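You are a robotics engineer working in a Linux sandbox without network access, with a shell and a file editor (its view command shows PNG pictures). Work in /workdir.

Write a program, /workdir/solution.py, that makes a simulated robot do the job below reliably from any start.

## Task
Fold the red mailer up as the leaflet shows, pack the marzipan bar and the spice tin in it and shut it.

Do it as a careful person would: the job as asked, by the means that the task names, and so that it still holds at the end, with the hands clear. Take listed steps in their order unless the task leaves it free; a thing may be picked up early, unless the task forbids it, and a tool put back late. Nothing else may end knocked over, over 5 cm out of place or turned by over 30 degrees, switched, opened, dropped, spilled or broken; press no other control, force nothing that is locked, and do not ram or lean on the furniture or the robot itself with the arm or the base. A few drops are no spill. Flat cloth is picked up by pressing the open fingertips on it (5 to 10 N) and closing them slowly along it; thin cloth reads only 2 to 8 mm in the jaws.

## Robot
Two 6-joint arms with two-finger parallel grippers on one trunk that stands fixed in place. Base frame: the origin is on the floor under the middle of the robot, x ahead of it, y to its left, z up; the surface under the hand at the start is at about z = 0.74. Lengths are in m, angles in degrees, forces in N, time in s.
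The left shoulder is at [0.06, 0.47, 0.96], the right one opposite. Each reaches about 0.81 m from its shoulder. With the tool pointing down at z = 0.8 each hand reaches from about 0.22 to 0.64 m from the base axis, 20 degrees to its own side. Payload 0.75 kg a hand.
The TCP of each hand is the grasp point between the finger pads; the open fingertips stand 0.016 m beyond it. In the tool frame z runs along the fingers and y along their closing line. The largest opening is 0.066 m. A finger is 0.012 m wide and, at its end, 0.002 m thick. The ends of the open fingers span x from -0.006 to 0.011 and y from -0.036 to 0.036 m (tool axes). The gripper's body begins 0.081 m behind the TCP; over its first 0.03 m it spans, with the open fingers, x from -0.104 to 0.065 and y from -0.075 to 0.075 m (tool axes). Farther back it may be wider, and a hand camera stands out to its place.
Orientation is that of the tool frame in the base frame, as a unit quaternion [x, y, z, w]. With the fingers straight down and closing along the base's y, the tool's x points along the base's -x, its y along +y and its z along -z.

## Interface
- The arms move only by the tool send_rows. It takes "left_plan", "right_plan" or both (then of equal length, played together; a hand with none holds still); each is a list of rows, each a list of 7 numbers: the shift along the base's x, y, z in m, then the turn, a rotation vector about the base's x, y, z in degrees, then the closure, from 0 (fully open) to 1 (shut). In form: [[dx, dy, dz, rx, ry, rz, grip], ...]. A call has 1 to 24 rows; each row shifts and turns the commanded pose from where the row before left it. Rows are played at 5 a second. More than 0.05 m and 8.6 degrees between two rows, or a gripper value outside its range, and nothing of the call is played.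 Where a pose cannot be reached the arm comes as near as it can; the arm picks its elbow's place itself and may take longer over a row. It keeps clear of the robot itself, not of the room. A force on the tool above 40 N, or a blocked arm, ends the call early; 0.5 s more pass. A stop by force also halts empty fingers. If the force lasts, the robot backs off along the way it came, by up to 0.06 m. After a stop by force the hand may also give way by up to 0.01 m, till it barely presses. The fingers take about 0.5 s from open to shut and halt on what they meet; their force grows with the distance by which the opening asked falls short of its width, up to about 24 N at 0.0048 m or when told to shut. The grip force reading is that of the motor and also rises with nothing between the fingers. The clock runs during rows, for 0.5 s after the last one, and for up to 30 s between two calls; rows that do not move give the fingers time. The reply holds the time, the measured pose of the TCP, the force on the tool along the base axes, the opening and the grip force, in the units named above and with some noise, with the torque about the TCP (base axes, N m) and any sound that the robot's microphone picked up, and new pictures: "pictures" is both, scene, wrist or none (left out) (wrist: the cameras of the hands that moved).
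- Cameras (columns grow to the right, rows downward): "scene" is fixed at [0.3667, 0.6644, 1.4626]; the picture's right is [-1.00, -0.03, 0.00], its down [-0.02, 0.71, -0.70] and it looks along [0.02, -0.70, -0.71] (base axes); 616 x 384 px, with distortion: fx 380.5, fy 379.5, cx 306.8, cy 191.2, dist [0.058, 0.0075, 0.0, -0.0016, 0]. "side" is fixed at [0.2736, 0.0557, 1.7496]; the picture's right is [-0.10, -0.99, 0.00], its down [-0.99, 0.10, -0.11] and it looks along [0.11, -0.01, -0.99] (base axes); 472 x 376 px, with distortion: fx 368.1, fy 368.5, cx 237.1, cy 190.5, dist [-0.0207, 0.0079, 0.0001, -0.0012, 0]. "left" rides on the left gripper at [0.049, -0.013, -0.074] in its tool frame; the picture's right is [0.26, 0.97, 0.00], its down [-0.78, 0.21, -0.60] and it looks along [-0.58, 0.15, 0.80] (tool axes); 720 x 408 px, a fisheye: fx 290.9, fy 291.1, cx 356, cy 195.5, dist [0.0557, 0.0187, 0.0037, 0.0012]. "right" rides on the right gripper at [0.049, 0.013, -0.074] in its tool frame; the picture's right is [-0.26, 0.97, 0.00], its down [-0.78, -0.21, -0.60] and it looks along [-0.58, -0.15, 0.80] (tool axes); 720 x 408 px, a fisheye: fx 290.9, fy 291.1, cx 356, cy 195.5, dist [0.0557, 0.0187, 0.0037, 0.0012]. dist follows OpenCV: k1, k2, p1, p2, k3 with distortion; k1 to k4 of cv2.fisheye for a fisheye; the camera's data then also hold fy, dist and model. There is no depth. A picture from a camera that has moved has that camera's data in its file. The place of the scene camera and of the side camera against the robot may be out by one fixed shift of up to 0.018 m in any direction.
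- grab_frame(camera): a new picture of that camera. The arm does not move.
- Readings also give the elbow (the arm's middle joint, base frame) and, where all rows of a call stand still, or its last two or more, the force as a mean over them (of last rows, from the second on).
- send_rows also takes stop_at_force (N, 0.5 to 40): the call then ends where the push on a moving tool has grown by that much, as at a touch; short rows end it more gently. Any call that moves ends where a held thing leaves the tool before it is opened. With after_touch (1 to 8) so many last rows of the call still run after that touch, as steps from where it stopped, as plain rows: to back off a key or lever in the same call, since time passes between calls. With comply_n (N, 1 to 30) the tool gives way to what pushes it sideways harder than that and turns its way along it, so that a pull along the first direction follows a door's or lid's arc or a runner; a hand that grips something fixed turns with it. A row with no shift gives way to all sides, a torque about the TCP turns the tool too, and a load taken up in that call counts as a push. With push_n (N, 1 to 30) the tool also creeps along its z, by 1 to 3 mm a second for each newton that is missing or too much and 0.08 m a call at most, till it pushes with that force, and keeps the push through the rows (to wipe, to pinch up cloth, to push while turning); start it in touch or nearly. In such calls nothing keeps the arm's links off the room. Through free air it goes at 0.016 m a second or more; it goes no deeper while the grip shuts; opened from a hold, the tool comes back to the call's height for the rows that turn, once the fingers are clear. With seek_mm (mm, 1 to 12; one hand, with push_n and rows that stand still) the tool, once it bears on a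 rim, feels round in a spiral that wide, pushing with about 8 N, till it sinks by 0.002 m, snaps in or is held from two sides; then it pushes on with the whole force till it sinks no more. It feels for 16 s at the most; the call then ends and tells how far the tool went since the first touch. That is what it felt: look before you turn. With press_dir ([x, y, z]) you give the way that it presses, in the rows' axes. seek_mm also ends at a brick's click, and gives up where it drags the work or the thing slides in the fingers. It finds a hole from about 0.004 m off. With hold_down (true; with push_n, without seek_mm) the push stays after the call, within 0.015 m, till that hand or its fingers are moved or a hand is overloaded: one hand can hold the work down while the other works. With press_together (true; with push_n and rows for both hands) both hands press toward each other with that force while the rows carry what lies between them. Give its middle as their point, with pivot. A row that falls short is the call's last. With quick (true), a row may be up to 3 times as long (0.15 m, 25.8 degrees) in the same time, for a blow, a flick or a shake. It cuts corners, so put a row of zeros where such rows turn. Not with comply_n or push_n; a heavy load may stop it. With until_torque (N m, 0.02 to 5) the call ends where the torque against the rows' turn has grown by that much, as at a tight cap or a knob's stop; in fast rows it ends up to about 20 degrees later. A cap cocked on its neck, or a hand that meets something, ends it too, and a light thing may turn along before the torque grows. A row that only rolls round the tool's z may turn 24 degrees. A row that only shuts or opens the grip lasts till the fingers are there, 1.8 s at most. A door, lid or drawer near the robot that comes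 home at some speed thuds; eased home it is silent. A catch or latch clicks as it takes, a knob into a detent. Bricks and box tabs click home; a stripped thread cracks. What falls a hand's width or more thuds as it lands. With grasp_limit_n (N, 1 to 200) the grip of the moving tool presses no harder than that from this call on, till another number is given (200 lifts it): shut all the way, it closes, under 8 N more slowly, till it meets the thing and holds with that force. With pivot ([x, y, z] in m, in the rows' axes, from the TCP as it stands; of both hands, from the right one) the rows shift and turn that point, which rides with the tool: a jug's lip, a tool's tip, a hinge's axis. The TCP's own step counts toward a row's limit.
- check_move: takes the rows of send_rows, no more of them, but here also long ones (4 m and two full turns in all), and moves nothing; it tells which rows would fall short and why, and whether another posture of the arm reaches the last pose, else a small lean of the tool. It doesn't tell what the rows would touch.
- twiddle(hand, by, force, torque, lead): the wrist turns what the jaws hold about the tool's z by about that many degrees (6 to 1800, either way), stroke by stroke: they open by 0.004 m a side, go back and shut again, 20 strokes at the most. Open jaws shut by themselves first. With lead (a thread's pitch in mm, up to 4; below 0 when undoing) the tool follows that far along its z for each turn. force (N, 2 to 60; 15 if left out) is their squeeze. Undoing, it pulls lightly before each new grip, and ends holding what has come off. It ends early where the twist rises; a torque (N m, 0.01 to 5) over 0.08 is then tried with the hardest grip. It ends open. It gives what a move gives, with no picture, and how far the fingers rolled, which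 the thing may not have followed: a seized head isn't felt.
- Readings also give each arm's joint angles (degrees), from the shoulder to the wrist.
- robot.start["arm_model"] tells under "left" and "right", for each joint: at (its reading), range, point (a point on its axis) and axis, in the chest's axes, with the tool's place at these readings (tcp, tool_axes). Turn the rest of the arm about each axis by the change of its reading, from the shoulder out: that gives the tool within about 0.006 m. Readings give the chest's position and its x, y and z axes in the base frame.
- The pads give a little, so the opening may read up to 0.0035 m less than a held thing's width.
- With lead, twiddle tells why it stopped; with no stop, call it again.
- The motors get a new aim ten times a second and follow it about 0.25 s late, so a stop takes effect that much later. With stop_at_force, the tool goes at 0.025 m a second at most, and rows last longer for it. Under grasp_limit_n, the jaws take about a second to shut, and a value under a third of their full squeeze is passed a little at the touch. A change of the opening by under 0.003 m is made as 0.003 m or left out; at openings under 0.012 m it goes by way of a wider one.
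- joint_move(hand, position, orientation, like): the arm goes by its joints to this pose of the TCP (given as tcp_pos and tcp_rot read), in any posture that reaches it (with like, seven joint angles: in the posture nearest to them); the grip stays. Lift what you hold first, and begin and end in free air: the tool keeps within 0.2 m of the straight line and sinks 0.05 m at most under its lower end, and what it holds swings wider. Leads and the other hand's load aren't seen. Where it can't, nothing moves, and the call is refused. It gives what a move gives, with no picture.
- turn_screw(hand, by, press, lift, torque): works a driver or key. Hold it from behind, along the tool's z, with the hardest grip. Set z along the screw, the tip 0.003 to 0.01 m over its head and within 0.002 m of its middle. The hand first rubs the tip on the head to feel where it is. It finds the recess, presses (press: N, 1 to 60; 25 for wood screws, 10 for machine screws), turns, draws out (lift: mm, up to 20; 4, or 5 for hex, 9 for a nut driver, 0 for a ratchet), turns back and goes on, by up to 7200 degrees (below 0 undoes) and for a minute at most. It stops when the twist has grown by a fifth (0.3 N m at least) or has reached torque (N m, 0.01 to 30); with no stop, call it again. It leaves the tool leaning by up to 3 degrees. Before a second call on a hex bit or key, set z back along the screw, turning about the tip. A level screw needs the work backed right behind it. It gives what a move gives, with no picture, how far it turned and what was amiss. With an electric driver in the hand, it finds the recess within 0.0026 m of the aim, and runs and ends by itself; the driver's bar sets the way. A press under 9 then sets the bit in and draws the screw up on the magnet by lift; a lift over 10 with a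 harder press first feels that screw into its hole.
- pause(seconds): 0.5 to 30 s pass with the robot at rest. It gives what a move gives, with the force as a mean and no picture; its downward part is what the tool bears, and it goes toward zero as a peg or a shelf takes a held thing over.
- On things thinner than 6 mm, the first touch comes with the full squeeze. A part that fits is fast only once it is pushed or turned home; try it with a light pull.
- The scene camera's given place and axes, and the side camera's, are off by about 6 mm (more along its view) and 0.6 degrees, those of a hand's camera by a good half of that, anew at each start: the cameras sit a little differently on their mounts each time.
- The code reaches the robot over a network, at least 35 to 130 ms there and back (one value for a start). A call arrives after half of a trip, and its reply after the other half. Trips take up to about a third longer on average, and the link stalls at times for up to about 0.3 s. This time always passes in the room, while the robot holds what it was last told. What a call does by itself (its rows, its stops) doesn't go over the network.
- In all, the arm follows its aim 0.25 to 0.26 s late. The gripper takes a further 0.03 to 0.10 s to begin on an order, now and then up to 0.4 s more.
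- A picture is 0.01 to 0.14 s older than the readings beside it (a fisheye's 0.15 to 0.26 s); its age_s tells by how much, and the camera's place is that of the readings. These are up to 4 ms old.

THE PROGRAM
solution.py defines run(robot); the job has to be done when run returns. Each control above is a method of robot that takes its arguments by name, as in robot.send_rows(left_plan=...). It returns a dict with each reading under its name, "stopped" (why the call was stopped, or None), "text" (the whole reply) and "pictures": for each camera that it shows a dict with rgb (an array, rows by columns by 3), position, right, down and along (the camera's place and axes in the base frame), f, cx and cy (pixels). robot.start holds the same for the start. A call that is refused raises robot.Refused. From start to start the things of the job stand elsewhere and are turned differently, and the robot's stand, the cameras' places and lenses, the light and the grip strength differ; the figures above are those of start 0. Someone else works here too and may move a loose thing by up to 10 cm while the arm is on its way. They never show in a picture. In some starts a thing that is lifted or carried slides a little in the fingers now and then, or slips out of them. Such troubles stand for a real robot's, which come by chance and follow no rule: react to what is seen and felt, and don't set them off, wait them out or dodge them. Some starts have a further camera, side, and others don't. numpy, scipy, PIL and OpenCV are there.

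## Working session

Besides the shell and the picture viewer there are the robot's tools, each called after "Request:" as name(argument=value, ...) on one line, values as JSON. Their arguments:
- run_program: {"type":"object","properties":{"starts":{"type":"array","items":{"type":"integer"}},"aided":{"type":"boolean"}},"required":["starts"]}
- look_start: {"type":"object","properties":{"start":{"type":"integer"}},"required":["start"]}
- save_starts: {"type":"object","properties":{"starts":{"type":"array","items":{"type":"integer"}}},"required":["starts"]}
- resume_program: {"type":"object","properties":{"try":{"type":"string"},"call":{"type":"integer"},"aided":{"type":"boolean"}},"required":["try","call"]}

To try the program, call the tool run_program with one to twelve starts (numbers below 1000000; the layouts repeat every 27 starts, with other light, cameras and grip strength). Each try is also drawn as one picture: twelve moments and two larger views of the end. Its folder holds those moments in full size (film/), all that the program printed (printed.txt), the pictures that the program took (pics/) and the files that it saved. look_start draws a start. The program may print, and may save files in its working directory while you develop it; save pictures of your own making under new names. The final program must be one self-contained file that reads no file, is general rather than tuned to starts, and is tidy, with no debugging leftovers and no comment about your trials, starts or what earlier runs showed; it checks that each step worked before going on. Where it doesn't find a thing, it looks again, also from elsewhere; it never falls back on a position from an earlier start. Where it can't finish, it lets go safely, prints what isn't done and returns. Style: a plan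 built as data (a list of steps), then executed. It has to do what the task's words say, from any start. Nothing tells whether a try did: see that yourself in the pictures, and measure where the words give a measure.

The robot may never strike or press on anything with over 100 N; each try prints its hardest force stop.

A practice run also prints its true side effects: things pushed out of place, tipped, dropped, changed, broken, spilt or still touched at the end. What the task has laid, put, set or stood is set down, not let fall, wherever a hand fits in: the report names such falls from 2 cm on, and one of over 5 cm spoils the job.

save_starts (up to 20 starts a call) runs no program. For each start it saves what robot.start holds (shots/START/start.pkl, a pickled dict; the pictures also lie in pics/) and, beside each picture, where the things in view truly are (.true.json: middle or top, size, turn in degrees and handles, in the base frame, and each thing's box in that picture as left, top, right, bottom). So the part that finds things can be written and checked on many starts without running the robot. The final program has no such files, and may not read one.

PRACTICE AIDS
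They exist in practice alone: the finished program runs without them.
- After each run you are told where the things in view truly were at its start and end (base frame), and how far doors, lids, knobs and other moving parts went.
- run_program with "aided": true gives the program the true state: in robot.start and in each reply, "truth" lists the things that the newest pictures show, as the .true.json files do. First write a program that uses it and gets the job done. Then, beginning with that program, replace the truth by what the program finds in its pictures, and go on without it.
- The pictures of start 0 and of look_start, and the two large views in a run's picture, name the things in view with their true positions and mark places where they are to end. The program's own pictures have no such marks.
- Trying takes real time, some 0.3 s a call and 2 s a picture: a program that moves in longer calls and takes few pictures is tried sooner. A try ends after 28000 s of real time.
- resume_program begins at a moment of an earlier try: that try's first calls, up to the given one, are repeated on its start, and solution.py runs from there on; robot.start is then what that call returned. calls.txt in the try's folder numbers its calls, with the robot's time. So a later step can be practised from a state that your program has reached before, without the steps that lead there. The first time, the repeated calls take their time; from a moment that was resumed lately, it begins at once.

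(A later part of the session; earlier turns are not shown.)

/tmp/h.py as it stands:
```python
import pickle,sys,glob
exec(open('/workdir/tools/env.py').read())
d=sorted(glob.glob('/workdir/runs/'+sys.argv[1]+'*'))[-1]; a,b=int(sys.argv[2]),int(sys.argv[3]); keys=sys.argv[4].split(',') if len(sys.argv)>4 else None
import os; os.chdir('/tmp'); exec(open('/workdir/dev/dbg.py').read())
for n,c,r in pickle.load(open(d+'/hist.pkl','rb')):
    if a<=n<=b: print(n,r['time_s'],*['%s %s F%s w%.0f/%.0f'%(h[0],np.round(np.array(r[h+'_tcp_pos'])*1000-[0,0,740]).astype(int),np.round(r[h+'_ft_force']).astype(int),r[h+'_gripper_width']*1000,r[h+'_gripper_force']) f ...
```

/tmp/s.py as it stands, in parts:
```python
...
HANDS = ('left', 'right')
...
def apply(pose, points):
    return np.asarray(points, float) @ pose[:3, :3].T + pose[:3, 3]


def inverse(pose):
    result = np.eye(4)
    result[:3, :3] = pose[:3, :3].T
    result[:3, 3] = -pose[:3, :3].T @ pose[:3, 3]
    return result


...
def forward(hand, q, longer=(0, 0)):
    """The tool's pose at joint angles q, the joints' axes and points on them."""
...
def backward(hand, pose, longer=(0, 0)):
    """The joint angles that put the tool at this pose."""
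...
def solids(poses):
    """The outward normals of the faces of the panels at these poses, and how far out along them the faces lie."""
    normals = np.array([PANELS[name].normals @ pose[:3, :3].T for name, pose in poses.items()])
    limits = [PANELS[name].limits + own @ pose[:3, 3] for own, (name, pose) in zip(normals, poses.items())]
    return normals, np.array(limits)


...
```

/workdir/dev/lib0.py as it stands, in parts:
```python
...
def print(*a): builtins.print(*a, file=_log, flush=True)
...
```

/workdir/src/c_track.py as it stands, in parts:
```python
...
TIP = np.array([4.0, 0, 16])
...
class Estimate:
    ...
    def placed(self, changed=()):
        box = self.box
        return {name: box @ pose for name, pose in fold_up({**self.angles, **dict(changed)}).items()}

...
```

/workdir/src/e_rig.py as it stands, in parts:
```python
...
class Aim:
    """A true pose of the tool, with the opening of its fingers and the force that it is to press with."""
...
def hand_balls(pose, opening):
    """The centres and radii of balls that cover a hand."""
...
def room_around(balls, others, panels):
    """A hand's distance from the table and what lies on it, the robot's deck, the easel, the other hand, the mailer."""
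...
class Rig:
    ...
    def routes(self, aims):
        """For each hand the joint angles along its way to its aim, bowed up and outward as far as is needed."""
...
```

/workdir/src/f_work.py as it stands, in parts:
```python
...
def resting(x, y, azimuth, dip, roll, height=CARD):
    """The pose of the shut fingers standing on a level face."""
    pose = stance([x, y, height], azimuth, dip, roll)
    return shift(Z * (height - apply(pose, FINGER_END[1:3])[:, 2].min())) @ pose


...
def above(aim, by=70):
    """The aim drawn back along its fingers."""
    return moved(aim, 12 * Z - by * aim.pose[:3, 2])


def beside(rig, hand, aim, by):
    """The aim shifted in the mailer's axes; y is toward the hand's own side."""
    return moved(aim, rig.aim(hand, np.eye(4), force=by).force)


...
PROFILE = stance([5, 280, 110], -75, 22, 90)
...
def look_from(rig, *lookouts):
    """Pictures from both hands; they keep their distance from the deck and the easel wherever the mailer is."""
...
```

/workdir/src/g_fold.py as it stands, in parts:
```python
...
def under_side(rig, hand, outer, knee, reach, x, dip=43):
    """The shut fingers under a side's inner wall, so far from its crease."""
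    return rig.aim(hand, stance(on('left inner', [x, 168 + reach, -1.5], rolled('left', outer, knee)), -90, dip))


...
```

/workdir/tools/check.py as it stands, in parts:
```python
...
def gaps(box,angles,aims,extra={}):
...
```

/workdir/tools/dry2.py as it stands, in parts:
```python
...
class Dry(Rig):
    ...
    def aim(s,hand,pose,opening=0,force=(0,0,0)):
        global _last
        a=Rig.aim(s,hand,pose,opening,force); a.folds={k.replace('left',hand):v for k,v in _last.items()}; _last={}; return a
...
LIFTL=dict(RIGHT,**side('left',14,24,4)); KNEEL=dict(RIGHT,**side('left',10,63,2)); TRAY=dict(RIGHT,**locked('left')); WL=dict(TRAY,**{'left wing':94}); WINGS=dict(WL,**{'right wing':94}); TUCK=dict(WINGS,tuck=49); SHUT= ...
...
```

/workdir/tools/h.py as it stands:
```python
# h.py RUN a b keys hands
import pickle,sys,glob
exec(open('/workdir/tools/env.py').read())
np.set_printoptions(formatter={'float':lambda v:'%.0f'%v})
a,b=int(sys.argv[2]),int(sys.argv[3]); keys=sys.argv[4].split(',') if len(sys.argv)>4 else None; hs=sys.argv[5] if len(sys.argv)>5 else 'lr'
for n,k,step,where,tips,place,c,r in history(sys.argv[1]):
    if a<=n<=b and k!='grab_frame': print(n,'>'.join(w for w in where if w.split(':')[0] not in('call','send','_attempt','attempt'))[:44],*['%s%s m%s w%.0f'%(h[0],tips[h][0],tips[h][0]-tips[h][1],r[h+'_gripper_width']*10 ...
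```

```bash
cd /workdir && cat > /tmp/r1.py <<'EOF'
r=Dry((406,4,-2),LIFTL); r.only=False; r.rest={}
look_from(r,PROFILE)
spot=r.aim('right',resting(-9,-110,-78,60,187)); start=under_side(r,'left',8,20,48,-15)
aims={'right':above(spot,100),'left':beside(r,'left',start,[0,50,40])}
r.q={h:backward(h,r.at[h].pose) for h in HANDS}; r.opening={h:66 for h in HANDS}
W=r.routes(aims); P=solids(r.estimate.placed())
for t in range(13):
    at={h:Aim(forward(h,W[h][t])[0],0) for h in HANDS}; g=gaps(r.estimate.box,LIFTL,at); k=min((v,k) for k,v in g.items() if k[0]=='r')
    print(t,W['right'][t].round(),apply(inverse(r.estimate.box)@at['right'].pose,TIP).round(),room_around(hand_balls(at['right'].pose,0),hand_balls(at['left'].pose,0),P).round(),k)
EOF
python3 tools/dry2.py "$(cat /tmp/r1.py)"; grep -n "^47[3-6] " runs/056_start19/calls.txt | cut -c1-200
```

```text
0 [1.0 35.0 125.0 99.0 63.0 112.0] [5.0 -280.0 110.0] [47.0 45.0 225.0 553.0 137.0] (np.float64(53.79598738027778), ('r', 'd405', 'platform'))
1 [3.0 28.0 122.0 92.0 61.0 114.0] [11.0 -270.0 145.0] [86.0 56.0 227.0 540.0 127.0] (np.float64(71.12975844683058), ('r', 'd405', 'platform'))
2 [5.0 25.0 118.0 85.0 59.0 117.0] [13.0 -255.0 164.0] [113.0 67.0 227.0 524.0 112.0] (np.float64(85.4576991356231), ('r', 'd405', 'platform'))
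3 [9.0 23.0 113.0 78.0 58.0 119.0] [15.0 -239.0 179.0] [137.0 82.0 227.0 508.0 96.0] (np.float64(98.44141256344972), ('r', 'd405', 'platform'))
4 [12.0 22.0 108.0 71.0 56.0 122.0] [19.0 -222.0 190.0] [159.0 95.0 228.0 491.0 79.0] (np.float64(80.76906002526786), ('r', 'tip-', 'right wing'))
5 [16.0 22.0 103.0 64.0 54.0 124.0] [23.0 -203.0 198.0] [172.0 106.0 223.0 473.0 61.0] (np.float64(64.26058720028908), ('r', 'tip-', 'right wing'))
6 [21.0 23.0 98.0 57.0 52.0 127.0] [28.0 -180.0 203.0] [178.0 115.0 215.0 452.0 59.0] (np.float64(60.4306153447983), ('r', 'tip+', 'right wing'))
7 [25.0 25.0 92.0 51.0 50.0 129.0] [33.0 -153.0 205.0] [180.0 127.0 209.0 426.0 53.0] (np.float64(53.79806678129148), ('r', 'tip+', 'right wing'))
8 [30.0 28.0 86.0 44.0 48.0 132.0] [36.0 -121.0 203.0] [178.0 138.0 204.0 394.0 29.0] (np.float64(30.84884871230706), ('r', 'tip-', 'lid'))
9 [36.0 32.0 80.0 37.0 46.0 134.0] [36.0 -83.0 195.0] [171.0 145.0 202.0 356.0 10.0] (np.float64(15.281798261640414), ('r', 'fing+', 'tuck'))
10 [41.0 37.0 73.0 30.0 44.0 137.0] [30.0 -40.0 181.0] [158.0 147.0 204.0 311.0 -2.0] (np.float64(10.786827448923997), ('r', 'fing+', 'tuck'))
11 [48.0 44.0 67.0 23.0 43.0 139.0] [15.0 7.0 158.0] [134.0 124.0 212.0 258.0 -15.0] (np.float64(1.9311762436796016), ('r', 'rail', 'tuck'))
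12 [55.0 53.0 59.0 16.0 41.0 142.0] [-19.0 61.0 104.0] [81.0 82.0 228.0 191.0 4.0] (np.float64(15.686237633923849), ('r', 'rail', 'tuck'))
473:473 886.5 s grab_frame
474:474 886.6 s grab_frame
475:475 895.0 s send_rows
476:476 897.8 s send_rows
```

```bash
cd /workdir && python3 tools/h.py 056_18 352 392 F,B,Rfe,Rbe,Ro,Rt lr | cut -c1-220; grep "survey 3[4-9]" runs/056_start18/log.txt; python3 tools/h.py 056_13 410 424 F,B,Ro,Rt,Ri r | cut -c1-200
```

```text
353 survey:1936>survey:1219>look_from:1198>swing l[3 279 111] m[-2 -1 1] w66 r[5 -280 109] m[0 -0 -1] w66 (414,4,741 y2 t0) Rfe=94.9 Rbe=94.3 Ro=19.5 Rt=18.7
356 bend_knee:1464>approach:1952>swing:1001 l[-5 30 115] m[14 91 11] w0 r[-16 -262 81] m[-1 -1 9] w0 (414,4,741 y2 t0) F=71.7 B=67.1 Rfe=94.9 Ro=19.5 Rt=18.7
357 bend_knee:1464>approach:1952>swing:1001 l[-20 -61 105] m[-1 1 1] w0 r[-15 -260 73] m[0 1 1] w0 (414,4,741 y2 t0) F=71.7 B=67.1 Rfe=94.9 Rbe=94.3 Ro=19.5 Rt=18.7
360 bend_knee:1465>follow:955 l[-20 -61 105] m[-0 0 1] w0 r[-15 -211 33] m[0 -0 1] w0 (414,4,741 y2 t0) F=71.7 B=67.1 Rfe=94.9 Rbe=94.3 Ro=19.5 Rt=18.7
361 bend_knee:1466>follow:955 l[-7 -101 32] m[4 2 2] w0 r[-14 -211 32] m[1 0 1] w0 (411,4,741 y1 t0) F=77.3 B=67.5 Rfe=90.2 Rbe=94.3 Ro=19.2 Rt=18.6
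362 bend_knee:1467>settle:1041 l[-9 -103 31] m[1 -0 1] w0 r[-14 -211 32] m[1 0 1] w0 (409,4,741 y0 t0) F=77.4 B=67.7 Rfe=88.6 Rbe=94.3 Ro=19.1 Rt=18.6
363 bend_knee:1467>settle:1041 l[-11 -102 28] m[-1 1 -2] w0 r[-14 -211 32] m[1 0 1] w0 (407,4,741 y-1 t0) F=77.6 B=67.9 Rfe=87.9 Rbe=94.3 Ro=19.0 Rt=18.6
364 bend_knee:1467>settle:1041 l[-11 -104 31] m[-0 -1 1] w0 r[-14 -211 32] m[1 0 1] w0 (407,4,741 y-1 t0) F=77.6 B=67.9 Rfe=87.8 Rbe=94.3 Ro=19.0 Rt=18.6
365 bend_knee:1468>hold:1114>press_down:1948>pre l[-9 -116 18] m[0 -6 12] w0 r[-14 -211 33] m[1 0 1] w0 (405,4,741 y-2 t0) F=78.5 B=69.5 Rfe=81.2 Rbe=88.0 Ro=18.9 Rt=18.5
366 withdraw:1152>retrace:1026 l[-20 -64 104] m[-0 -2 0] w0 r[-13 -210 32] m[2 0 1] w0 (404,4,741 y-2 t0) F=77.8 B=68.6 Rfe=85.9 Rbe=92.1 Ro=18.8 Rt=18.5
367 withdraw:1152>retrace:1026 l[-20 -63 104] m[-0 -2 0] w0 r[-15 -261 71] m[0 -1 -1] w0 (404,4,741 y-2 t0) F=77.8 B=68.6 Rfe=85.9 Rbe=92.1 Ro=18.8 Rt=18.5
368 survey:1936>survey:1219>look_from:1198>swing l[-5 164 190] m[0 -1 -0] w66 r[-2 -166 189] m[3 -1 -1] w66 (404,4,741 y-2 t0) Rfe=85.9 Rbe=92.1 Ro=18.8 Rt=18.5
371 survey:1936>survey:1219>look_from:1198>swing l[4 278 110] m[-1 -2 0] w66 r[4 -279 109] m[-1 1 -1] w66 (404,4,741 y-2 t0) Rfe=85.9 Rbe=92.1 Ro=18.8 Rt=18.5
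374 survey:1936>survey:1219>look_from:1198>swing l[0 199 330] m[0 -1 -0] w66 r[1 -200 329] m[1 -0 -1] w66 (404,4,741 y-2 t0) Rfe=85.9 Rbe=92.1 Ro=18.8 Rt=18.5
377 survey:1936>survey:1219>look_from:1198>swing l[-62 169 192] m[-2 -1 2] w66 r[-60 -169 191] m[-0 1 1] w66 (404,4,741 y-2 t0) Rfe=85.9 Rbe=92.1 Ro=18.8 Rt=18.5
380 bend_knee:1464>approach:1952>swing:1001 l[-19 -61 104] m[1 -0 -0] w0 r[-16 -262 71] m[-1 -1 0] w0 (404,4,741 y-2 t0) F=77.8 B=68.6 Rfe=85.9 Rbe=92.1 Ro=18.8 Rt=18.5
383 bend_knee:1465>follow:955 l[-18 -62 104] m[1 -1 0] w0 r[-16 -211 32] m[-1 -0 1] w0 (404,4,741 y-2 t0) F=77.8 B=68.6 Rfe=85.9 Rbe=92.1 Ro=18.8 Rt=18.5
384 bend_knee:1466>follow:955 l[-9 -102 30] m[2 0 0] w0 r[-16 -211 32] m[-1 0 1] w0 (404,4,741 y-2 t0) F=77.8 B=68.6 Rfe=79.8 Rbe=92.1 Ro=18.8 Rt=18.5
385 bend_knee:1467>settle:1041 l[-12 -102 30] m[-1 0 -1] w0 r[-16 -211 32] m[-1 0 1] w0 (403,4,741 y-3 t0) F=77.8 B=68.6 Rfe=78.7 Rbe=92.1 Ro=18.8 Rt=18.5
386 bend_knee:1467>settle:1041 l[-11 -103 30] m[-1 -1 0] w0 r[-15 -211 32] m[-0 0 1] w0 (403,4,741 y-3 t0) F=77.8 B=68.6 Rfe=78.2 Rbe=92.1 Ro=18.8 Rt=18.5
387 bend_knee:1467>settle:1041 l[-10 -103 30] m[1 -0 -0] w0 r[-15 -211 32] m[-0 0 1] w0 (403,4,741 y-3 t0) F=77.8 B=68.6 Rfe=78.2 Rbe=92.1 Ro=18.8 Rt=18.5
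388 bend_knee:1468>hold:1114>press_down:1948>pre l[-8 -110 6] m[1 0 0] w0 r[-15 -211 32] m[0 0 1] w0 (403,3,742 y-3 t0) F=77.9 B=68.7 Rfe=71.9 Rbe=92.1 Ro=11.9 Rt=18.7
389 bend_knee:1471>drive:961 l[-8 -110 6] m[1 0 0] w0 r[-15 -202 44] m[0 -1 1] w0 (403,3,742 y-3 t0) F=77.9 B=68.7 Rfe=71.9 Rbe=92.1 Ro=12.6 Rt=26.8
390 bend_knee:1471>drive:961 l[-8 -110 6] m[1 0 0] w0 r[-14 -192 55] m[1 -0 -1] w0 (403,3,742 y-3 t0) F=77.9 B=68.7 Rfe=72.0 Rbe=92.1 Ro=14.7 Rt=33.4
391 bend_knee:1471>drive:961 l[-8 -109 6] m[1 1 1] w0 r[-10 -179 64] m[1 -1 -1] w0 (403,3,742 y-3 t0) F=77.9 B=68.7 Rfe=72.3 Rbe=92.1 Ro=20.9 Rt=35.6
392 bend_knee:1471>drive:961 l[-8 -109 7] m[1 1 1] w0 r[-7 -165 71] m[0 -1 0] w0 (403,3,742 y-3 t0) F=77.9 B=68.7 Rfe=72.6 Rbe=92.1 Ro=26.2 Rt=43.4
  survey 355 place [418.0 3.7 1.3] err [4.0 -0.3 -0.7] t0 F=72/? B=68/? Rfe=98/95 Rbe=93/94 Ro=20/20 Rt=11/19 Ri=10/3
  survey 379 place [408.3 3.9 -2.7] err [4.3 -0.1 -0.7] t0 F=78/? B=69/? Rfe=92/86 Rbe=92/92 Ro=20/19 Rt=11/18 Ri=10/3
410 roll_side:1520>drive:961 r[-7 -109 66] m[1 -1 -1] w51 (412,0,741 y-1 t0) F=82.8 B=86.7 Ro=58.2 Rt=81.3 Ri=7.1
411 roll_side:1520>drive:961 r[-8 -93 72] m[-0 0 0] w54 (412,0,741 y-1 t0) F=82.7 B=86.7 Ro=73.9 Rt=70.3 Ri=5.7
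412 roll_side:1520>drive:961 r[-8 -88 72] m[-0 -0 -0] w54 (412,0,741 y-1 t0) F=82.7 B=86.7 Ro=78.9 Rt=67.1 Ri=5.2
413 roll_side:1520>drive:961 r[-8 -77 72] m[-0 0 0] w54 (412,0,741 y-1 t0) F=82.7 B=86.7 Ro=89.1 Rt=63.3 Ri=4.8
414 roll_side:1520>drive:961 r[-8 -73 64] m[0 2 1] w54 (412,0,741 y-1 t0) F=82.7 B=86.7 Ro=90.4 Rt=75.4 Ri=6.9
415 roll_side:1520>drive:961 r[-8 -72 59] m[0 1 2] w54 (412,0,741 y-1 t0) F=83.0 B=86.7 Ro=90.4 Rt=82.3 Ri=11.8
416 roll_side:1520>drive:961 r[-7 -73 46] m[1 2 2] w50 (412,0,741 y-1 t0) F=83.7 B=86.7 Ro=90.4 Rt=89.5 Ri=24.4
417 roll_side:1520>drive:961 r[-8 -75 39] m[0 1 0] w47 (412,0,741 y-1 t0) F=84.3 B=86.7 Ro=90.3 Rt=92.3 Ri=31.8
418 roll_side:1520>drive:961 r[-9 -81 26] m[-1 1 1] w34 (413,0,741 y-1 t0) F=85.1 B=86.4 Ro=90.3 Rt=95.8 Ri=53.0
419 withdraw:1152>retrace:1026 r[-9 -81 26] m[0 0 -0] w35 (413,0,741 y-1 t0) F=85.8 B=86.4 Ro=90.1 Rt=97.8 Ri=49.5
420 withdraw:1152>retrace:1026 r[-9 -131 43] m[-1 139 -48] w54 (413,18,741 y-1 t0) F=85.1 B=84.7 Ro=37.6 Rt=67.2 Ri=26.5
421 withdraw:1152>retrace:1026 r[-8 -270 85] m[0 -0 -6] w66 (413,18,741 y-1 t0) F=85.1 B=84.7 Rt=62.9
422 survey:1936>survey:1219>look_from:1198>swing r[-7 -165 184] m[-2 0 -6] w66 (413,18,741 y-1 t0) Ro=40.0 Rt=62.9 Ri=26.1
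423 survey:1936>survey:1219>look_from:1198>swing r[-7 -164 184] m[-2 1 -6] w66 (413,18,741 y-1 t0) Ro=40.0 Rt=62.9 Ri=26.1
424 survey:1936>survey:1219>look_from:1198>swing r[-6 -164 186] m[-1 1 -4] w66 (413,18,741 y-1 t0) Ro=40.0 Rt=62.9 Ri=26.1
```

```bash
cd /workdir && cat src/h_pack.py; cat src/d_find.py
```

```text
# ---------------------------------------------------------------- packing

def grasp_of(lean):
    """The tool's pose in an item's axes, leaning so far along its length."""
    return spin(-Y * lean, 5 * Z) @ tool_at(5 * Z, -Z, X)


def strain(rig, hand, poses):
    """By how much a hand, at these poses, is short of room around it and in its joints."""
    q = np.array([rig.estimate.joints(hand, pose) for pose in poses])
    panels, others = solids(rig.estimate.placed()), hand_balls(rig.tool(other(hand)), FULL_OPENING)
    room = np.array([room_around(hand_balls(pose, FULL_OPENING), others, panels)[1:] for pose in poses])
    short = np.c_[15 - room, abs(q[:, [3, 5]]) - 155, q[:, 4] - 112, 28 - q[:, 2]].clip(0).max(0)
    turns = abs(np.diff(q[:, 5]))
    return short.sum() + turns.sum() / 60 + 100 * (turns.max() > 120)


def locate(rig, item):
    """The x, y and yaw of an item, looked for from one place after another."""
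    views = []
    for x, y in ((360, 330), (360, 450), (340, 210), (480, 330), (330, 90)):
        rig.swing({item.hand: aim_in(np.eye(4), item.hand, tool_at([x, y, 1000], -Z, Y), FULL_OPENING)})
        views = views[-1:] + [rig.look(item.hand)]
        place = find_item(rig.estimate, views, item)
        if place is not None:
            return place
    raise Trouble(f'the {item.name} is not to be seen')


def holds(rig, item):
    return abs(rig.width[item.hand] - item.size[1]) < 5


def take_up(rig, item, place, leans, way):
    """Homes in on an item and grips it in the way that suits its poses on the way; gives the grasp and those poses."""
    hand = item.hand

    def at(height):
        return Aim(standing(*place, height) @ grasp, FULL_OPENING)

    def cost(choice):
        return strain(rig, hand, [pose @ grasp_of(choice[1]) for pose in way(choice[0])]) + abs(choice[1]) / 8

    for _ in range(5):
        place, lean = min(((place + turn * Z, lean) for turn in range(-360, 361, 180) for lean in leans), key=cost)
        grasp = grasp_of(lean)
        rig.swing({hand: at(75)})
        for height, lower in ((75, 26), (26, 0)):
            seen = find_item(rig.estimate, [rig.look(hand)], item)
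            if seen is None:
                raise Trouble(f'the {item.name} is not where it was')
            seen[2] += 180 * round((place[2] - seen[2]) / 180)
            if np.linalg.norm(seen - place) > 14:
                rig.follow({hand: [at(75)]}, pace=12)
                place = seen
                break
            place = seen
            rig.follow({hand: [at(height), at(lower)]}, pace=9)
            rig.settle([hand] if lower else [])
        else:
            rig.grip(hand, 0, grasp_limit_n=item.squeeze)
            if holds(rig, item):
                return grasp, way(place)
            raise Trouble(f'the fingers have not found the {item.name}')
    raise Trouble(f'the {item.name} does not keep still')


def carry(rig, item, grasp, poses, pace):
    """Takes a held item through these poses; a hand that loses it is to leave straight upward."""
    hand = item.hand
    try:
        rig.follow({hand: [Aim(pose @ grasp, 0) for pose in poses]}, pace=pace)
        if not holds(rig, item):
            raise Trouble(f'the {item.name} has slipped out')
    except Trouble:
        if not holds(rig, item):
            rig.trail[hand] = []
            rig.follow({hand: [above(Aim(rig.tool(hand), 0), 50)]}, pace=10)
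            rig.trail[hand] = []
        raise


def set_down(rig, item, grasp, pose, opening):
    """Lowers a held item to this pose, allowing for any slide in the fingers, and lets go."""
    hand = item.hand
    rig.settle([hand])
    slid = apply(find_held(rig.estimate, rig.look(hand), item, grasp), TIP) - apply(grasp, TIP)
    grasp = shift(slid) @ grasp
    carry(rig, item, grasp, [shift(8 * Z) @ pose, pose], 4)
    rig.follow({hand: [moved(rig.aimed(hand), force=-1.5 * Z)]})
    rig.grip(hand, opening, grasp_limit_n=200)
    rig.follow({hand: [above(rig.aimed(hand), 90)]}, pace=12)
    rig.trail[hand] = []


def park(rig, item):
    """Sets an item aside, clear of where the hands will work."""
    goal = np.array([300, 375 * item.side, 90 * item.side])

    def way(place):
        return [standing(*place)] + [standing(*between, 14) for between in np.linspace(place, goal, 6)]

    grasp, poses = take_up(rig, item, locate(rig, item), (0, 15, -15, 28, -28), way)
    carry(rig, item, grasp, poses[1:], 10)
    set_down(rig, item, grasp, standing(*goal), FULL_OPENING)
    place = find_item(rig.estimate, [rig.look(item.hand)], item)
    if place is None or np.hypot(*(place - goal)[:2]) > 40:
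        raise Trouble(f'the {item.name} has not been set aside')


def pack(rig, item):
    """Lays an item in the middle of the mailer; the hand leans away from the lid."""
    box, turn = rig.estimate.box, rig.estimate.place[2]

    def in_box(rise, x=0, y=0):
        height = item.height + rise + item.size[1] / 2 * sin(item.tilt)
        return box @ shift([item.x + x, y, height]) @ spin(-Y * item.tilt, 5 * Z) @ spin(Z * item.yaw)

    def way(place):
        near = [*apply(box, [-25, 170 * item.side, 0])[:2], turn + item.yaw]
        return ([standing(*place)] + [standing(*between, 105) for between in np.linspace(place, near, 5)]
                + [in_box(100 - item.height, -25, 130 * item.side), in_box(100 - item.height, -8)])

    rig.swing({other(item.hand): rig.aim(other(item.hand), stance([-60, 260, 150], -90, 60), FULL_OPENING)})
    grasp, poses = take_up(rig, item, locate(rig, item), [item.lean], way)
    carry(rig, item, grasp, poses[1:] + [in_box(18)], 12)
    set_down(rig, item, grasp, in_box(0), min(FULL_OPENING, item.size[1] + 12))
    rig.grip(item.hand, FULL_OPENING)
    place = find_item(rig.estimate, [rig.look(item.hand)], item, item.height)
    if place is None or (abs(apply(inverse(box) @ standing(*place), item.corners)[:, :2]) > [58, 82]).any():
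        raise Trouble(f'the {item.name} does not lie in the mailer')


# ---------------------------------------------------------------- finding

def standing(x, y, yaw, height=0.0):
    return shift([x, y, TABLE + height]) @ spin(Z * yaw)


def second(pair):
    return pair[1]


def climb(score, start, steps):
    """The best place (x, y, yaw) near the start, and its score."""
    place, best = np.array(start, float), score(start)
    ways = np.stack(np.meshgrid(*[(-1, 0, 1)] * 3), -1).reshape(-1, 3)
    ways = ways[np.isin(abs(ways).sum(1), (1, 2))] * [1, 1, 0.5]
    for step in steps:
        for _ in range(6):
            scores = [score(place + step * way) for way in ways]
            if max(scores) <= best:
                break
            place, best = place + step * ways[np.argmax(scores)], max(scores)
    return place, best


class Canvas:
    """Draws shapes as a camera would see them, to weigh them against what it does see."""

    def __init__(self, estimate, view, pro, contra):
        self.estimate, self.view, self.eye = estimate, view, estimate.camera(view)
        self.evidence = view.evidence(pro, contra)

    def pixels(self, points):
        return self.estimate.pixels(self.view, self.eye, points)

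    def cover(self, shapes, convex=False):
        mask = np.zeros(self.evidence.shape, np.uint8)
        corners = np.int32(((self.pixels(np.vstack(shapes)) + 0.5) / COARSE - 0.5) * 16)
        for polygon in np.split(corners, np.cumsum([len(shape) for shape in shapes[:-1]], dtype=int)):
            cv2.fillPoly(mask, [cv2.convexHull(polygon) if convex else polygon], 1, shift=4)
        return mask > 0

    def weigh(self, shapes, convex=False):
        return self.evidence[self.cover(shapes, convex)].sum()

    def stripes(self, poses, names):
        """How well the picture bears out those cut faces of these panels that it ought to show."""
        points = np.vstack([apply(poses[name], PANELS[name].rim[PANELS[name].cut]) for name in names])
        outward = np.vstack([PANELS[name].outward[PANELS[name].cut] @ poses[name][:3, :3].T for name in names])
        rays, pixels = points - self.eye[:3, 3], self.pixels(points)
        shown = self.view.inside(pixels) & ((unit(rays) * outward).sum(1) < -0.3)
        shown[shown] = first_hit(poses, self.eye[:3, 3], rays[shown]) > 0.98
        return sample(self.view.stripe_evidence, pixels[shown]).sum()


def card_canvases(estimate, views):
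    return [Canvas(estimate, view, view.red, view.other) for view in views]


def best_place(estimate, canvases, starts, steps):
    """Where the mailer, folded as it is thought to be, best covers the red."""
    shapes = [apply(pose, PANELS[name].shape) for name, pose in fold_up(estimate.angles).items()]

    def score(place):
        pose = standing(*place)
        return sum(canvas.weigh([apply(pose, shape) for shape in shapes]) for canvas in canvases)

    return max((climb(score, start, steps) for start in starts), key=second)[0]


def best_state(estimate, canvases, crease):
    """The angle of one crease that best covers the red, and lays the cut faces on their pale stripes."""
    moving, known = carried_by(crease), estimate.angles
    others = [apply(pose, PANELS[name].shape) for name, pose in estimate.placed().items() if name not in moving]
    uncovered = [canvas.evidence * ~canvas.cover(others) for canvas in canvases]

    def score(state):
        poses = estimate.placed(state)
        shapes = [apply(poses[name], PANELS[name].shape) for name in moving]
        total = -min(1.5 * max(abs(angle - known[name]) for name, angle in state.items()), 50)
        return total + sum(evidence[canvas.cover(shapes)].sum() + canvas.stripes(poses, moving)
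                           for canvas, evidence in zip(canvases, uncovered))

    states = states_of(crease)
    return max([{name: known[name] for name in states[0]}] + states, key=score)


def fits(estimate, views):
    borne, gainsaid = estimate.agreement(views)
    return borne > 15 * len(views) and gainsaid < 0.15 * borne


def fitted(estimate, views, creases, starts):
    """A new estimate, with the mailer sought from these places on and these creases at any angle."""
    prior = estimate.loosened()
    canvases = card_canvases(prior, views)
    prior.put(best_place(prior, canvases, starts, (16, 8, 4, 2)), 4, 2)
    result = deepcopy(prior)
    for attempt in range(3):
        changed = attempt == 0
        for crease in creases:
            state = best_state(result, canvases, crease)
            if attempt == 0 or any(abs(angle - result.angles[name]) > 5 for name, angle in state.items()):
                changed = True
                for name, angle in state.items():
                    prior.expect(name, angle, 5)
                    result.expect(name, angle, 5)
        if not changed:
            break
        prior.put(best_place(result, canvases, [result.place], (3,)), 4, 2)
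        result = deepcopy(prior)
        result.update(views)
        canvases = card_canvases(result, views)
    return result


def places_around(place):
    return [place, *(place + np.diag([70, 70, 35])), *(place - np.diag([70, 70, 35]))]


def calibrated(estimate, views):
    """A new estimate, with the arms' geometry fitted to these pictures of the flat blank."""
    result = deepcopy(estimate)
    canvases = card_canvases(result, views)
    place = best_place(result, canvases, places_around(result.place), (24, 12, 6))
    result.put(place, 15, 5)
    eyes = [result.box @ inverse(standing(*best_place(result, [canvas], [place], (8, 4, 2)))) @ canvas.eye
            for canvas in canvases]
    result.update(views, (25, 20, 16, 12, 8, 5, 4, 3, 3), eyes)
    result.calibration = result.mean.copy(), result.cov.copy()
    return result


class Item:
    """A flat block of one colour; how it is gripped, and the x, yaw, height and tilt at which it is packed."""

    def __init__(self, name, hand, size, colour, squeeze, lean, packed):
        self.name, self.hand, self.size, self.colour = name, hand, np.array(size), colour
        self.squeeze, self.lean, (self.x, self.yaw, self.height, self.tilt) = squeeze, lean, packed
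        self.side = 1 if hand == 'left' else -1
        length, width, height = self.size / 2
        self.corners = np.array([(a * x, b * y, z) for x, y in ((length, width - 5), (length - 5, width), (0, width))
                                 for a in (-1, 1) for b in (-1, 1) for z in (0, 2 * height)])


TIN = Item('spice tin', 'right', (86, 53, 18), 'green', 12, 12, (2, 0, CARD, 0))
BAR = Item('marzipan bar', 'left', (110, 45, 18), 'cream', 5, 0, (8, 90, CARD + 18, 14))


def find_item(estimate, views, item, height=0.0):
    """The x, y and yaw of an item that lies flat at this height, or None."""
    canvases = [Canvas(estimate, view, getattr(view, item.colour), view.table | view.red) for view in views]
    cells = np.stack(np.meshgrid(np.arange(215, EASEL - 10, 5), np.arange(-560, 561, 5)), -1)
    tops = np.concatenate([cells, np.full((*cells.shape[:2], 1), TABLE + height + item.size[2])], -1)
    seen = sum(sample(canvas.evidence.clip(0), canvas.pixels(tops) / COARSE) * canvas.view.inside(canvas.pixels(tops))
               for canvas in canvases)
    likely = cv2.GaussianBlur(seen, (0, 0), 4)

    def covered(place):
        shape = apply(standing(*place, height), item.corners)
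        return np.concatenate([canvas.evidence[canvas.cover([shape], True)] for canvas in canvases])

    def score(place):
        return covered(place).sum()

    found = []
    while likely.max() > 0.2 and len(found) < 4:
        start = cells[np.unravel_index(likely.argmax(), likely.shape)]
        likely[np.linalg.norm(cells - start, axis=2) < 70] = 0
        found.append(max((climb(score, [*start, yaw], (12, 6, 3)) for yaw in range(0, 180, 30)), key=second))
    for place, _ in sorted(found, key=second, reverse=True):
        place = climb(score, place, (3, 1.5, 0.7))[0]
        evidence = covered(place)
        own, foreign = evidence.clip(0).sum(), -evidence.clip(None, 0).sum()
        if own > max(40, 0.4 * len(evidence)) and foreign < 0.25 * own:
            return place
    return None


def find_held(estimate, view, item, grasp):
    """The grasp as it now is, if the item has slid or turned between the fingers."""
    canvas = Canvas(estimate, view, getattr(view, item.colour), view.table | view.red)
    tool = estimate.tool(view.hand, view.q)

    def slid(way):
        return spin(Y * way[2], apply(grasp, TIP)) @ shift([way[0], 0, way[1]])

    def score(way):
        cost = 8 * np.linalg.norm(way * np.array([1, 3, 3]))
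        return canvas.weigh([apply(tool @ inverse(grasp) @ slid(way), item.corners)], True) - cost

    return inverse(slid(climb(score, np.zeros(3), (6, 3, 1.5))[0])) @ grasp
```

```bash
cd /workdir && cat src/c_track.py
```

```text
# ---------------------------------------------------------------- seeing

FINGER_END = np.array([[10.62, 8.85, 4], [9.27, 0.08, 16], [-1.12, 0, 16], [-5.3, 1.11, 4]])
FINGER = ((16, (-1, 9.3), 0, 2), (4, (-5.3, 11), 0.5, 9), (-55, (-30, 25), 3, 29), (-75, (-30, 25), 3, 30))  # z, x, y
TIP = np.array([4.0, 0, 16])

TABLE_TINT = np.array([100, 122, 138]) / 120
COARSE = 3  # searches work on pictures this much smaller


def clear_part(picture, opening, mount):
    """Which pixels lie in the lens's circle and clear of the hand's own fingers."""
    height, width = picture['rgb'].shape[:2]
    clear = np.zeros((height, width), np.uint8)
    cv2.circle(clear, (int(picture['cx']), int(picture['cy'])), 340, 1, -1)
    cv2.rectangle(clear, (0, 0), (width - 1, height - 1), 0, 5)
    for side in (-1, 1):
        cuts = [np.array([[x, side * (opening / 2 + y), z] for x in across for y in (inner, outer)])
                for z, across, inner, outer in FINGER]
        for a, b in zip(cuts[:-1], cuts[1:]):
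            for part in np.arange(0, 1, 0.125):
                corners = np.vstack([a + (b - a) * share for share in (part, part + 0.125)])
                pixels = np.int32(to_pixels(picture, apply(inverse(mount), corners)))
                cv2.fillConvexPoly(clear, cv2.convexHull(pixels), 0)
    return cv2.erode(clear, np.ones((5, 5))) > 0


def shows(mask, pixels):
    return sample(mask.astype(np.float32), pixels) > 0.5


def filled(mask):
    """The mask without its specks and thin stripes, and with any lettering in it filled in."""
    mask = cv2.morphologyEx(mask.astype(np.uint8), cv2.MORPH_OPEN, np.ones((3, 3)))
    return cv2.morphologyEx(mask, cv2.MORPH_CLOSE, cv2.getStructuringElement(cv2.MORPH_ELLIPSE, (13, 13))) > 0


class View:
    """A hand camera's picture, with the arm's joint readings and a sorting of its colours."""

    def __init__(self, hand, picture, q, opening, mount):
        self.hand, self.picture, self.q, self.opening = hand, picture, q, opening
        self.clear = clear_part(picture, opening, mount)
        rgb = cv2.GaussianBlur(picture['rgb'].astype(np.float32), (0, 0), 0.8)
        tint, glaring = rgb / (rgb.mean(2, keepdims=True) + 1), (rgb[..., :2].min(2) > 225) & self.clear
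        bluish = (tint[..., 1] - tint[..., 0] > 0.07) & (tint[..., 2] - tint[..., 0] > 0.06) & (rgb.mean(2) > 70)
        if bluish.sum() > 5000:
            rgb *= (TABLE_TINT / np.median(tint[bluish], 0)).astype(np.float32)
        self.light, self.warmth = np.log(rgb.max(2) + 10), rgb @ [1, -0.5, -0.5]
        rgb *= self.clear[..., None]
        total = rgb.sum(2) + 30
        r, g, b = rgb.transpose(2, 0, 1) / total
        self.red = (r - g > 0.14) & (g - b < 0.09)
        self.table = (b - r > 0.045) & (g - r > 0.02) & (g - b < 0.02) & (total > 110)
        self.green = filled((g - np.maximum(r, b) > 0.05) & (total > 70))
        self.cream = filled((r - b > 0.03) & (g - b > 0.015) & (r - g > -0.04) & ~self.red & (total > 230) | glaring)
        self.ground = self.table | (total > 420) & (rgb.min(2) > 0.75 * rgb.max(2))
        self.other = self.table | (total > 200) & (r - g < 0.1)
        beige = (g - b - 0.13 * np.clip(r - g, 0, None)).clip(0) * total * (r > g)
        self.cuts = cv2.morphologyEx(beige, cv2.MORPH_TOPHAT, np.ones((13, 13))) / 20
        near_cuts = cv2.GaussianBlur(cv2.dilate(self.cuts - 0.4, np.ones((5, 5))).clip(0, 1), (0, 0), 2)
        self.stripe_evidence = 8 * near_cuts - 3 * (self.red | self.ground)

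    def evidence(self, pro, contra):
        """A small picture: 1 where a thing's colour shows, -1 where something else does, 0 where it may be hidden."""
        return cv2.resize(pro - (contra & ~pro).astype(np.float32), None, fx=1 / COARSE, fy=1 / COARSE,
                          interpolation=cv2.INTER_AREA)

    def inside(self, pixels):
        return shows(self.clear, pixels)


def find_mount(view, mount):
    """How the camera sits shifted on its mount, from the outline of the open fingertips."""
    points, normals = [], []

    def pixels(where):
        return to_pixels(view.picture, apply(inverse(mount), where))

    for side in (-1, 1):
        corners = (FINGER_END + Y * view.opening / 2) * [1, side, 1]
        for a, b in zip(corners[:-1], corners[1:]):
            normal = unit((pixels(b) - pixels(a))[::-1] * [1, -1])
            points += list(np.linspace(a, b, 11)[1:-1])
            normals += [normal * np.sign(normal @ (pixels(a) - pixels(corners.mean(0))))] * 9
    points, normals, steps = np.array(points), np.array(normals), np.arange(-12, 12.1, 0.8)
    moves = np.stack(np.meshgrid(steps, steps, steps * 1.6), -1).reshape(-1, 3) @ mount[:3, :3].T
    tried = pixels(points[::2] - moves[:, None])
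    contrast = sample(view.light, tried + 2.5 * normals[::2]) - sample(view.light, tried - 2.5 * normals[::2])
    move = moves[np.clip(contrast, -0.1, 0.35).mean(1).argmax()]
    for reach in (4, 2.5):
        along, start = np.linspace(-reach, reach, 17), pixels(points - move)
        rise = np.diff(np.exp(sample(view.light, start[:, None] + along[:, None] * normals[:, None])), axis=1)
        weight = np.clip(rise, 0, None)**3 + 1e-9
        seen = start + normals * (weight @ (along[1:] + along[:-1]) / 2 / weight.sum(1))[:, None]
        move = least_squares(lambda m: ((pixels(points - m) - seen) * normals).sum(1), move, loss='cauchy',
                             f_scale=0.5).x
    return move


def twists(axes, points):
    """Per degree, the twists of turns about these axes through these points."""
    return np.c_[axes, np.cross(points, axes)] * RAD


def slides(directions):
    return np.c_[0 * directions, directions]


class Estimate:
    """What is known of the arms' true geometry, the mailer's place and its creases, with the uncertainty of it."""

    # Per arm: joint offsets, the base's shift and tilt, link lengths, the camera's turn and shift, its lens, edge bias.
    ARM = np.r_[[1.4] * 6, [3.0] * 3, [0.7] * 3, [2.0] * 2, [0.35] * 3, [0.4] * 3, 0.7, 0.5]
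    BOX = 2 * len(ARM)
    FOLD = BOX + 6

    def __init__(self, mounts):
        self.mounts, self.handled = mounts, set()
        self.mean = np.zeros(self.FOLD + len(CREASES))
        self.mean[self.BOX + 2] = TABLE
        self.cov = np.diag(np.r_[self.ARM, self.ARM, 15, 15, 0.05, 0.02, 0.02, 5, [0.1] * len(CREASES)]**2)
        self.calibration = self.mean.copy(), self.cov.copy()

    def arm(self, hand):
        start = HANDS.index(hand) * len(self.ARM)
        return slice(start, start + len(self.ARM))

    def stand(self, hand):
        own = self.mean[self.arm(hand)]
        return shift(own[6:9]) @ spin(own[9:12], SHOULDER[hand])

    def tool(self, hand, q):
        """Where the tool truly is at these joint readings."""
        own = self.mean[self.arm(hand)]
        return self.stand(hand) @ forward(hand, q + own[:6], own[12:14])[0]

    def joints(self, hand, pose):
        """The joint readings at which the tool truly is at this pose."""
        own = self.mean[self.arm(hand)]
        return backward(hand, inverse(self.stand(hand)) @ pose, own[12:14]) - own[:6]

    def camera(self, view):
        own = self.mean[self.arm(view.hand)]
        return self.tool(view.hand, view.q) @ shift(own[17:20]) @ spin(own[14:17], TIP) @ self.mounts[view.hand]

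    @property
    def box(self):
        place = self.mean[self.BOX:self.FOLD]
        return shift(place[:3]) @ spin([*place[3:5], 0]) @ spin(Z * place[5])

    @property
    def place(self):
        return self.mean[self.BOX + np.array([0, 1, 5])]

    @property
    def angles(self):
        return dict(zip(CREASES, self.mean[self.FOLD:]))

    def forget(self, index, spread, value=None):
        self.cov[index, :] = self.cov[:, index] = 0
        self.cov[index, index] = spread**2
        if value is not None:
            self.mean[index] = value

    def expect(self, crease, angle, spread):
        self.handled.add(crease)
        self.forget(self.FOLD + CREASES.index(crease), spread, angle)

    def put(self, place, distance, turn):
        """The mailer stands at this x, y and yaw, within about this much."""
        for index, value, spread in zip((0, 1, 5), place, (distance, distance, turn)):
            self.forget(self.BOX + index, spread, value)

    def loosened(self):
        """A copy to be fitted to new pictures: it has the arms as calibrated, and the creases may have given."""
        result = deepcopy(self)
        result.mean, result.cov = deepcopy(self.calibration)
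        result.put(self.place, 4, 2)
        for crease in self.handled:
            result.expect(crease, self.angles[crease], 3)
        return result

    def camera_twists(self, view):
        own, stand = self.mean[self.arm(view.hand)], self.stand(view.hand)
        pose, axes, points = forward(view.hand, view.q + own[:6], own[12:14])
        pose, axes, points = stand @ pose, axes @ stand[:3, :3].T, apply(stand, points)
        return np.vstack([twists(axes, points), slides(np.eye(3)), twists(np.eye(3), points[0]),
                          slides(unit(np.diff(points[1:4], axis=0))),
                          twists(pose[:3, :3].T, apply(pose, TIP)), slides(pose[:3, :3].T)])

    def lens(self, view):
        return np.array([view.picture['cx'], view.picture['cy']]), 1 + self.mean[self.arm(view.hand)][20] / 100

    def pixels(self, view, eye, points):
        centre, scale = self.lens(view)
        return (to_pixels(view.picture, apply(inverse(eye), points)) - centre) * scale + centre

    def placed(self, changed=()):
        box = self.box
        return {name: box @ pose for name, pose in fold_up({**self.angles, **dict(changed)}).items()}

    def edges(self, view, eye, margin=5):
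        """The points of the panels' rims that are in view: their places, pixels, normals in the picture and panels,
        whether each stands against the background, and how wide the card's cut face shows there."""
        poses, parts = self.placed(), []
        for name, panel in PANELS.items():
            pose, sight = poses[name], unit(apply(inverse(poses[name]), eye[:3, 3]) - panel.rim)
            facing, face = (sight * panel.outward).sum(1), np.sign(sight[:, 2:]) * Z
            level = np.where(facing > 0, -1.0 * ~panel.cut, 1)[:, None] * face
            parts.append((apply(pose, panel.rim + level * CARD / 2), np.cross(panel.outward, Z) @ pose[:3, :3].T,
                          (panel.outward - np.sign(facing)[:, None] * face) @ pose[:3, :3].T,
                          np.full(len(facing), name), facing * panel.cut * CARD))
        points, along, outward, owner, band = map(np.concatenate, zip(*parts))
        pixels = self.pixels(view, eye, points)
        normals = unit((self.pixels(view, eye, points + along) - pixels)[:, ::-1] * [1, -1])
        normals *= np.sign(((self.pixels(view, eye, points + outward) - pixels) * normals).sum(1))[:, None]
        centre, scale = self.lens(view)
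        distance = np.linalg.norm(points - eye[:3, 3], axis=1)
        band = band.clip(0) * view.picture['f'] / distance
        probes = pixels + np.array([0 * band, band / 2 + 2, band / 2 + margin])[..., None] * normals
        rays = to_rays(view.picture, (probes - centre) / scale + centre).reshape(-1, 3) @ eye[:3, :3].T
        hits = first_hit(poses, eye[:3, 3], rays).reshape(3, -1)
        keep = view.inside(pixels) & (hits[0] > distance - 4)
        return [a[keep] for a in (points, pixels, normals, owner, np.isinf(hits[1:]).all(0), band)]

    def compare(self, view, eye, reach):
        """How far the seen edges lie from the expected ones, how that changes with the estimate and the eye,
        and how many pixels a mm is there."""
        points, pixels, normals, owner, free, band = self.edges(view, eye)
        gap = np.r_[outline_gaps(view, pixels, normals, reach), cut_gaps(view, pixels, normals, min(reach, 8))]
        found = np.r_[free, (band > 2) & (reach < 15)] & np.isfinite(gap)
        bias = (np.arange(len(gap)) < len(free))[found]
        points, pixels, normals, owner = (np.concatenate([a, a])[found] for a in (points, pixels, normals, owner))
        slope = np.stack([((self.pixels(view, eye, points + e * 0.1) - pixels) * normals).sum(1) * 10
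                          for e in np.eye(3)], 1)
        wrench, poses = np.c_[np.cross(points, slope), slope], self.placed()
        rates = np.zeros((len(points), len(self.mean)))
        rates[:, self.arm(view.hand)] = np.c_[-wrench @ self.camera_twists(view).T,
                                              ((pixels - self.lens(view)[0]) * normals).sum(1) / 100, bias]
        rates[:, self.BOX:self.FOLD] = wrench @ np.vstack([slides(np.eye(3)), twists(np.eye(3), self.box[:3, 3])]).T
        for index, crease in enumerate(CREASES, self.FOLD):
            panel, pose = PANELS[crease], poses[crease]
            twist = twists(pose[None, :3, :3] @ panel.axis, apply(pose, panel.crease))[0]
            rates[:, index] = wrench @ twist * np.isin(owner, carried_by(crease))
        wobble = -wrench @ np.vstack([slides(np.eye(3)), twists(np.eye(3), eye[:3, 3])]).T
        gap = gap[found] - bias * self.mean[self.arm(view.hand)][21]
        return gap, np.c_[rates, wobble], np.linalg.norm(slope, axis=1)

    def update(self, views, reaches=(12, 8, 6, 4, 3, 3), eyes=None, wobble=(0.4, 0.15)):
        """Fits the estimate to the edges in these pictures; eyes are first guesses of the cameras' poses."""
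        size = len(self.mean)
        prior = np.r_[self.mean, np.zeros(6 * len(views))]
        state = prior.copy()
        for i, (view, eye) in enumerate(zip(views, eyes or ())):
            known = self.camera(view)
            state[size + 6 * i:size + 6 * i + 6] = *(eye - known)[:3, 3], *rotation_vector(eye @ inverse(known))
        certainty = np.diag(np.r_[np.zeros(size), np.tile(np.repeat(wobble, 3), len(views))**-2.0])
        certainty[:size, :size] = np.linalg.inv(self.cov)
        for reach in reaches:
            normal, pull = certainty.copy(), certainty @ (prior - state)
            for i, view in enumerate(views):
                own, eye = np.r_[size + 6 * i:size + 6 * i + 6], self.camera(view)
                eye = shift(state[own[:3]]) @ spin(state[own[3:]], eye[:3, 3]) @ eye
                (gap, rates, scale), columns = self.compare(view, eye, reach), np.r_[:size, own]
                slack = np.maximum(reach / 3, 0.7 * scale)
                weight = 1 / (1 + (gap / slack)**2)**2 / (1.5 + slack)**2
                normal[np.ix_(columns, columns)] += rates.T @ (rates * weight[:, None])
                pull[columns] += rates.T @ (gap * weight)
            state += np.linalg.solve(normal, pull)
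            self.mean = state[:size].copy()
        self.cov = np.linalg.inv(normal)[:size, :size]

    def agreement(self, views, margin=4, without=()):
        """How many points of the expected outline these pictures bear out, and how many they gainsay."""
        borne = gainsaid = 0
        for view in views:
            _, pixels, normals, owner, free, band = self.edges(view, self.camera(view), margin + 1)
            free &= ~np.isin(owner, without)
            inner, outer = (pixels + way * (band / 2 + margin)[:, None] * normals for way in (-1, 1))
            borne += (free & shows(view.red, inner) & shows(view.ground, outer)).sum()
            gainsaid += (free & (shows(view.ground, inner) | shows(view.red, outer))).sum()
        return borne, gainsaid


def outline_gaps(view, pixels, normals, reach):
    """How far along each normal the red gives way to the background."""
    steps = np.arange(-reach - 4, reach + 4.1)
    line = pixels[:, None] + steps[:, None] * normals[:, None]
    red, ground = shows(view.red, line), shows(view.ground, line)
    border = red[:, 1:-7] & red[:, 3:-5] & ~red[:, 4:-4] & ground[:, 7:-1] & ground[:, 8:]
    best = np.where(border, abs(steps[4:-4] - 0.5), np.inf).argmin(1)
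    near = steps[4:-4][best, None] - 0.5 + np.linspace(-3, 3, 13)
    drop = -np.diff(sample(view.warmth, pixels[:, None] + near[..., None] * normals[:, None]), axis=1)
    weight = np.clip(drop, 0, None)**2 + 1e-6
    return np.where(border.any(1), (weight * (near[:, 1:] + near[:, :-1]) / 2).sum(1) / weight.sum(1), np.nan)


def cut_gaps(view, pixels, normals, reach):
    """How far along each normal the pale stripe of a cut face lies."""
    steps = np.arange(-reach - 3, reach + 3.1)
    line, along = pixels[:, None] + steps[:, None] * normals[:, None], normals[:, None, ::-1] * [1, -1]
    stripe = np.mean([sample(view.cuts, line + aside * along) for aside in (-3, -1.5, 0, 1.5, 3)], 0)
    best = 3 + (stripe * np.exp(-(steps / reach)**2 / 2))[:, 3:-3].argmax(1)[:, None] + np.arange(-3, 4)
    weight = np.take_along_axis(stripe, best, 1)**2 + 1e-9
    return np.where(weight[:, 3] > 0.3, (weight * steps[best]).sum(1) / weight.sum(1), np.nan)
```

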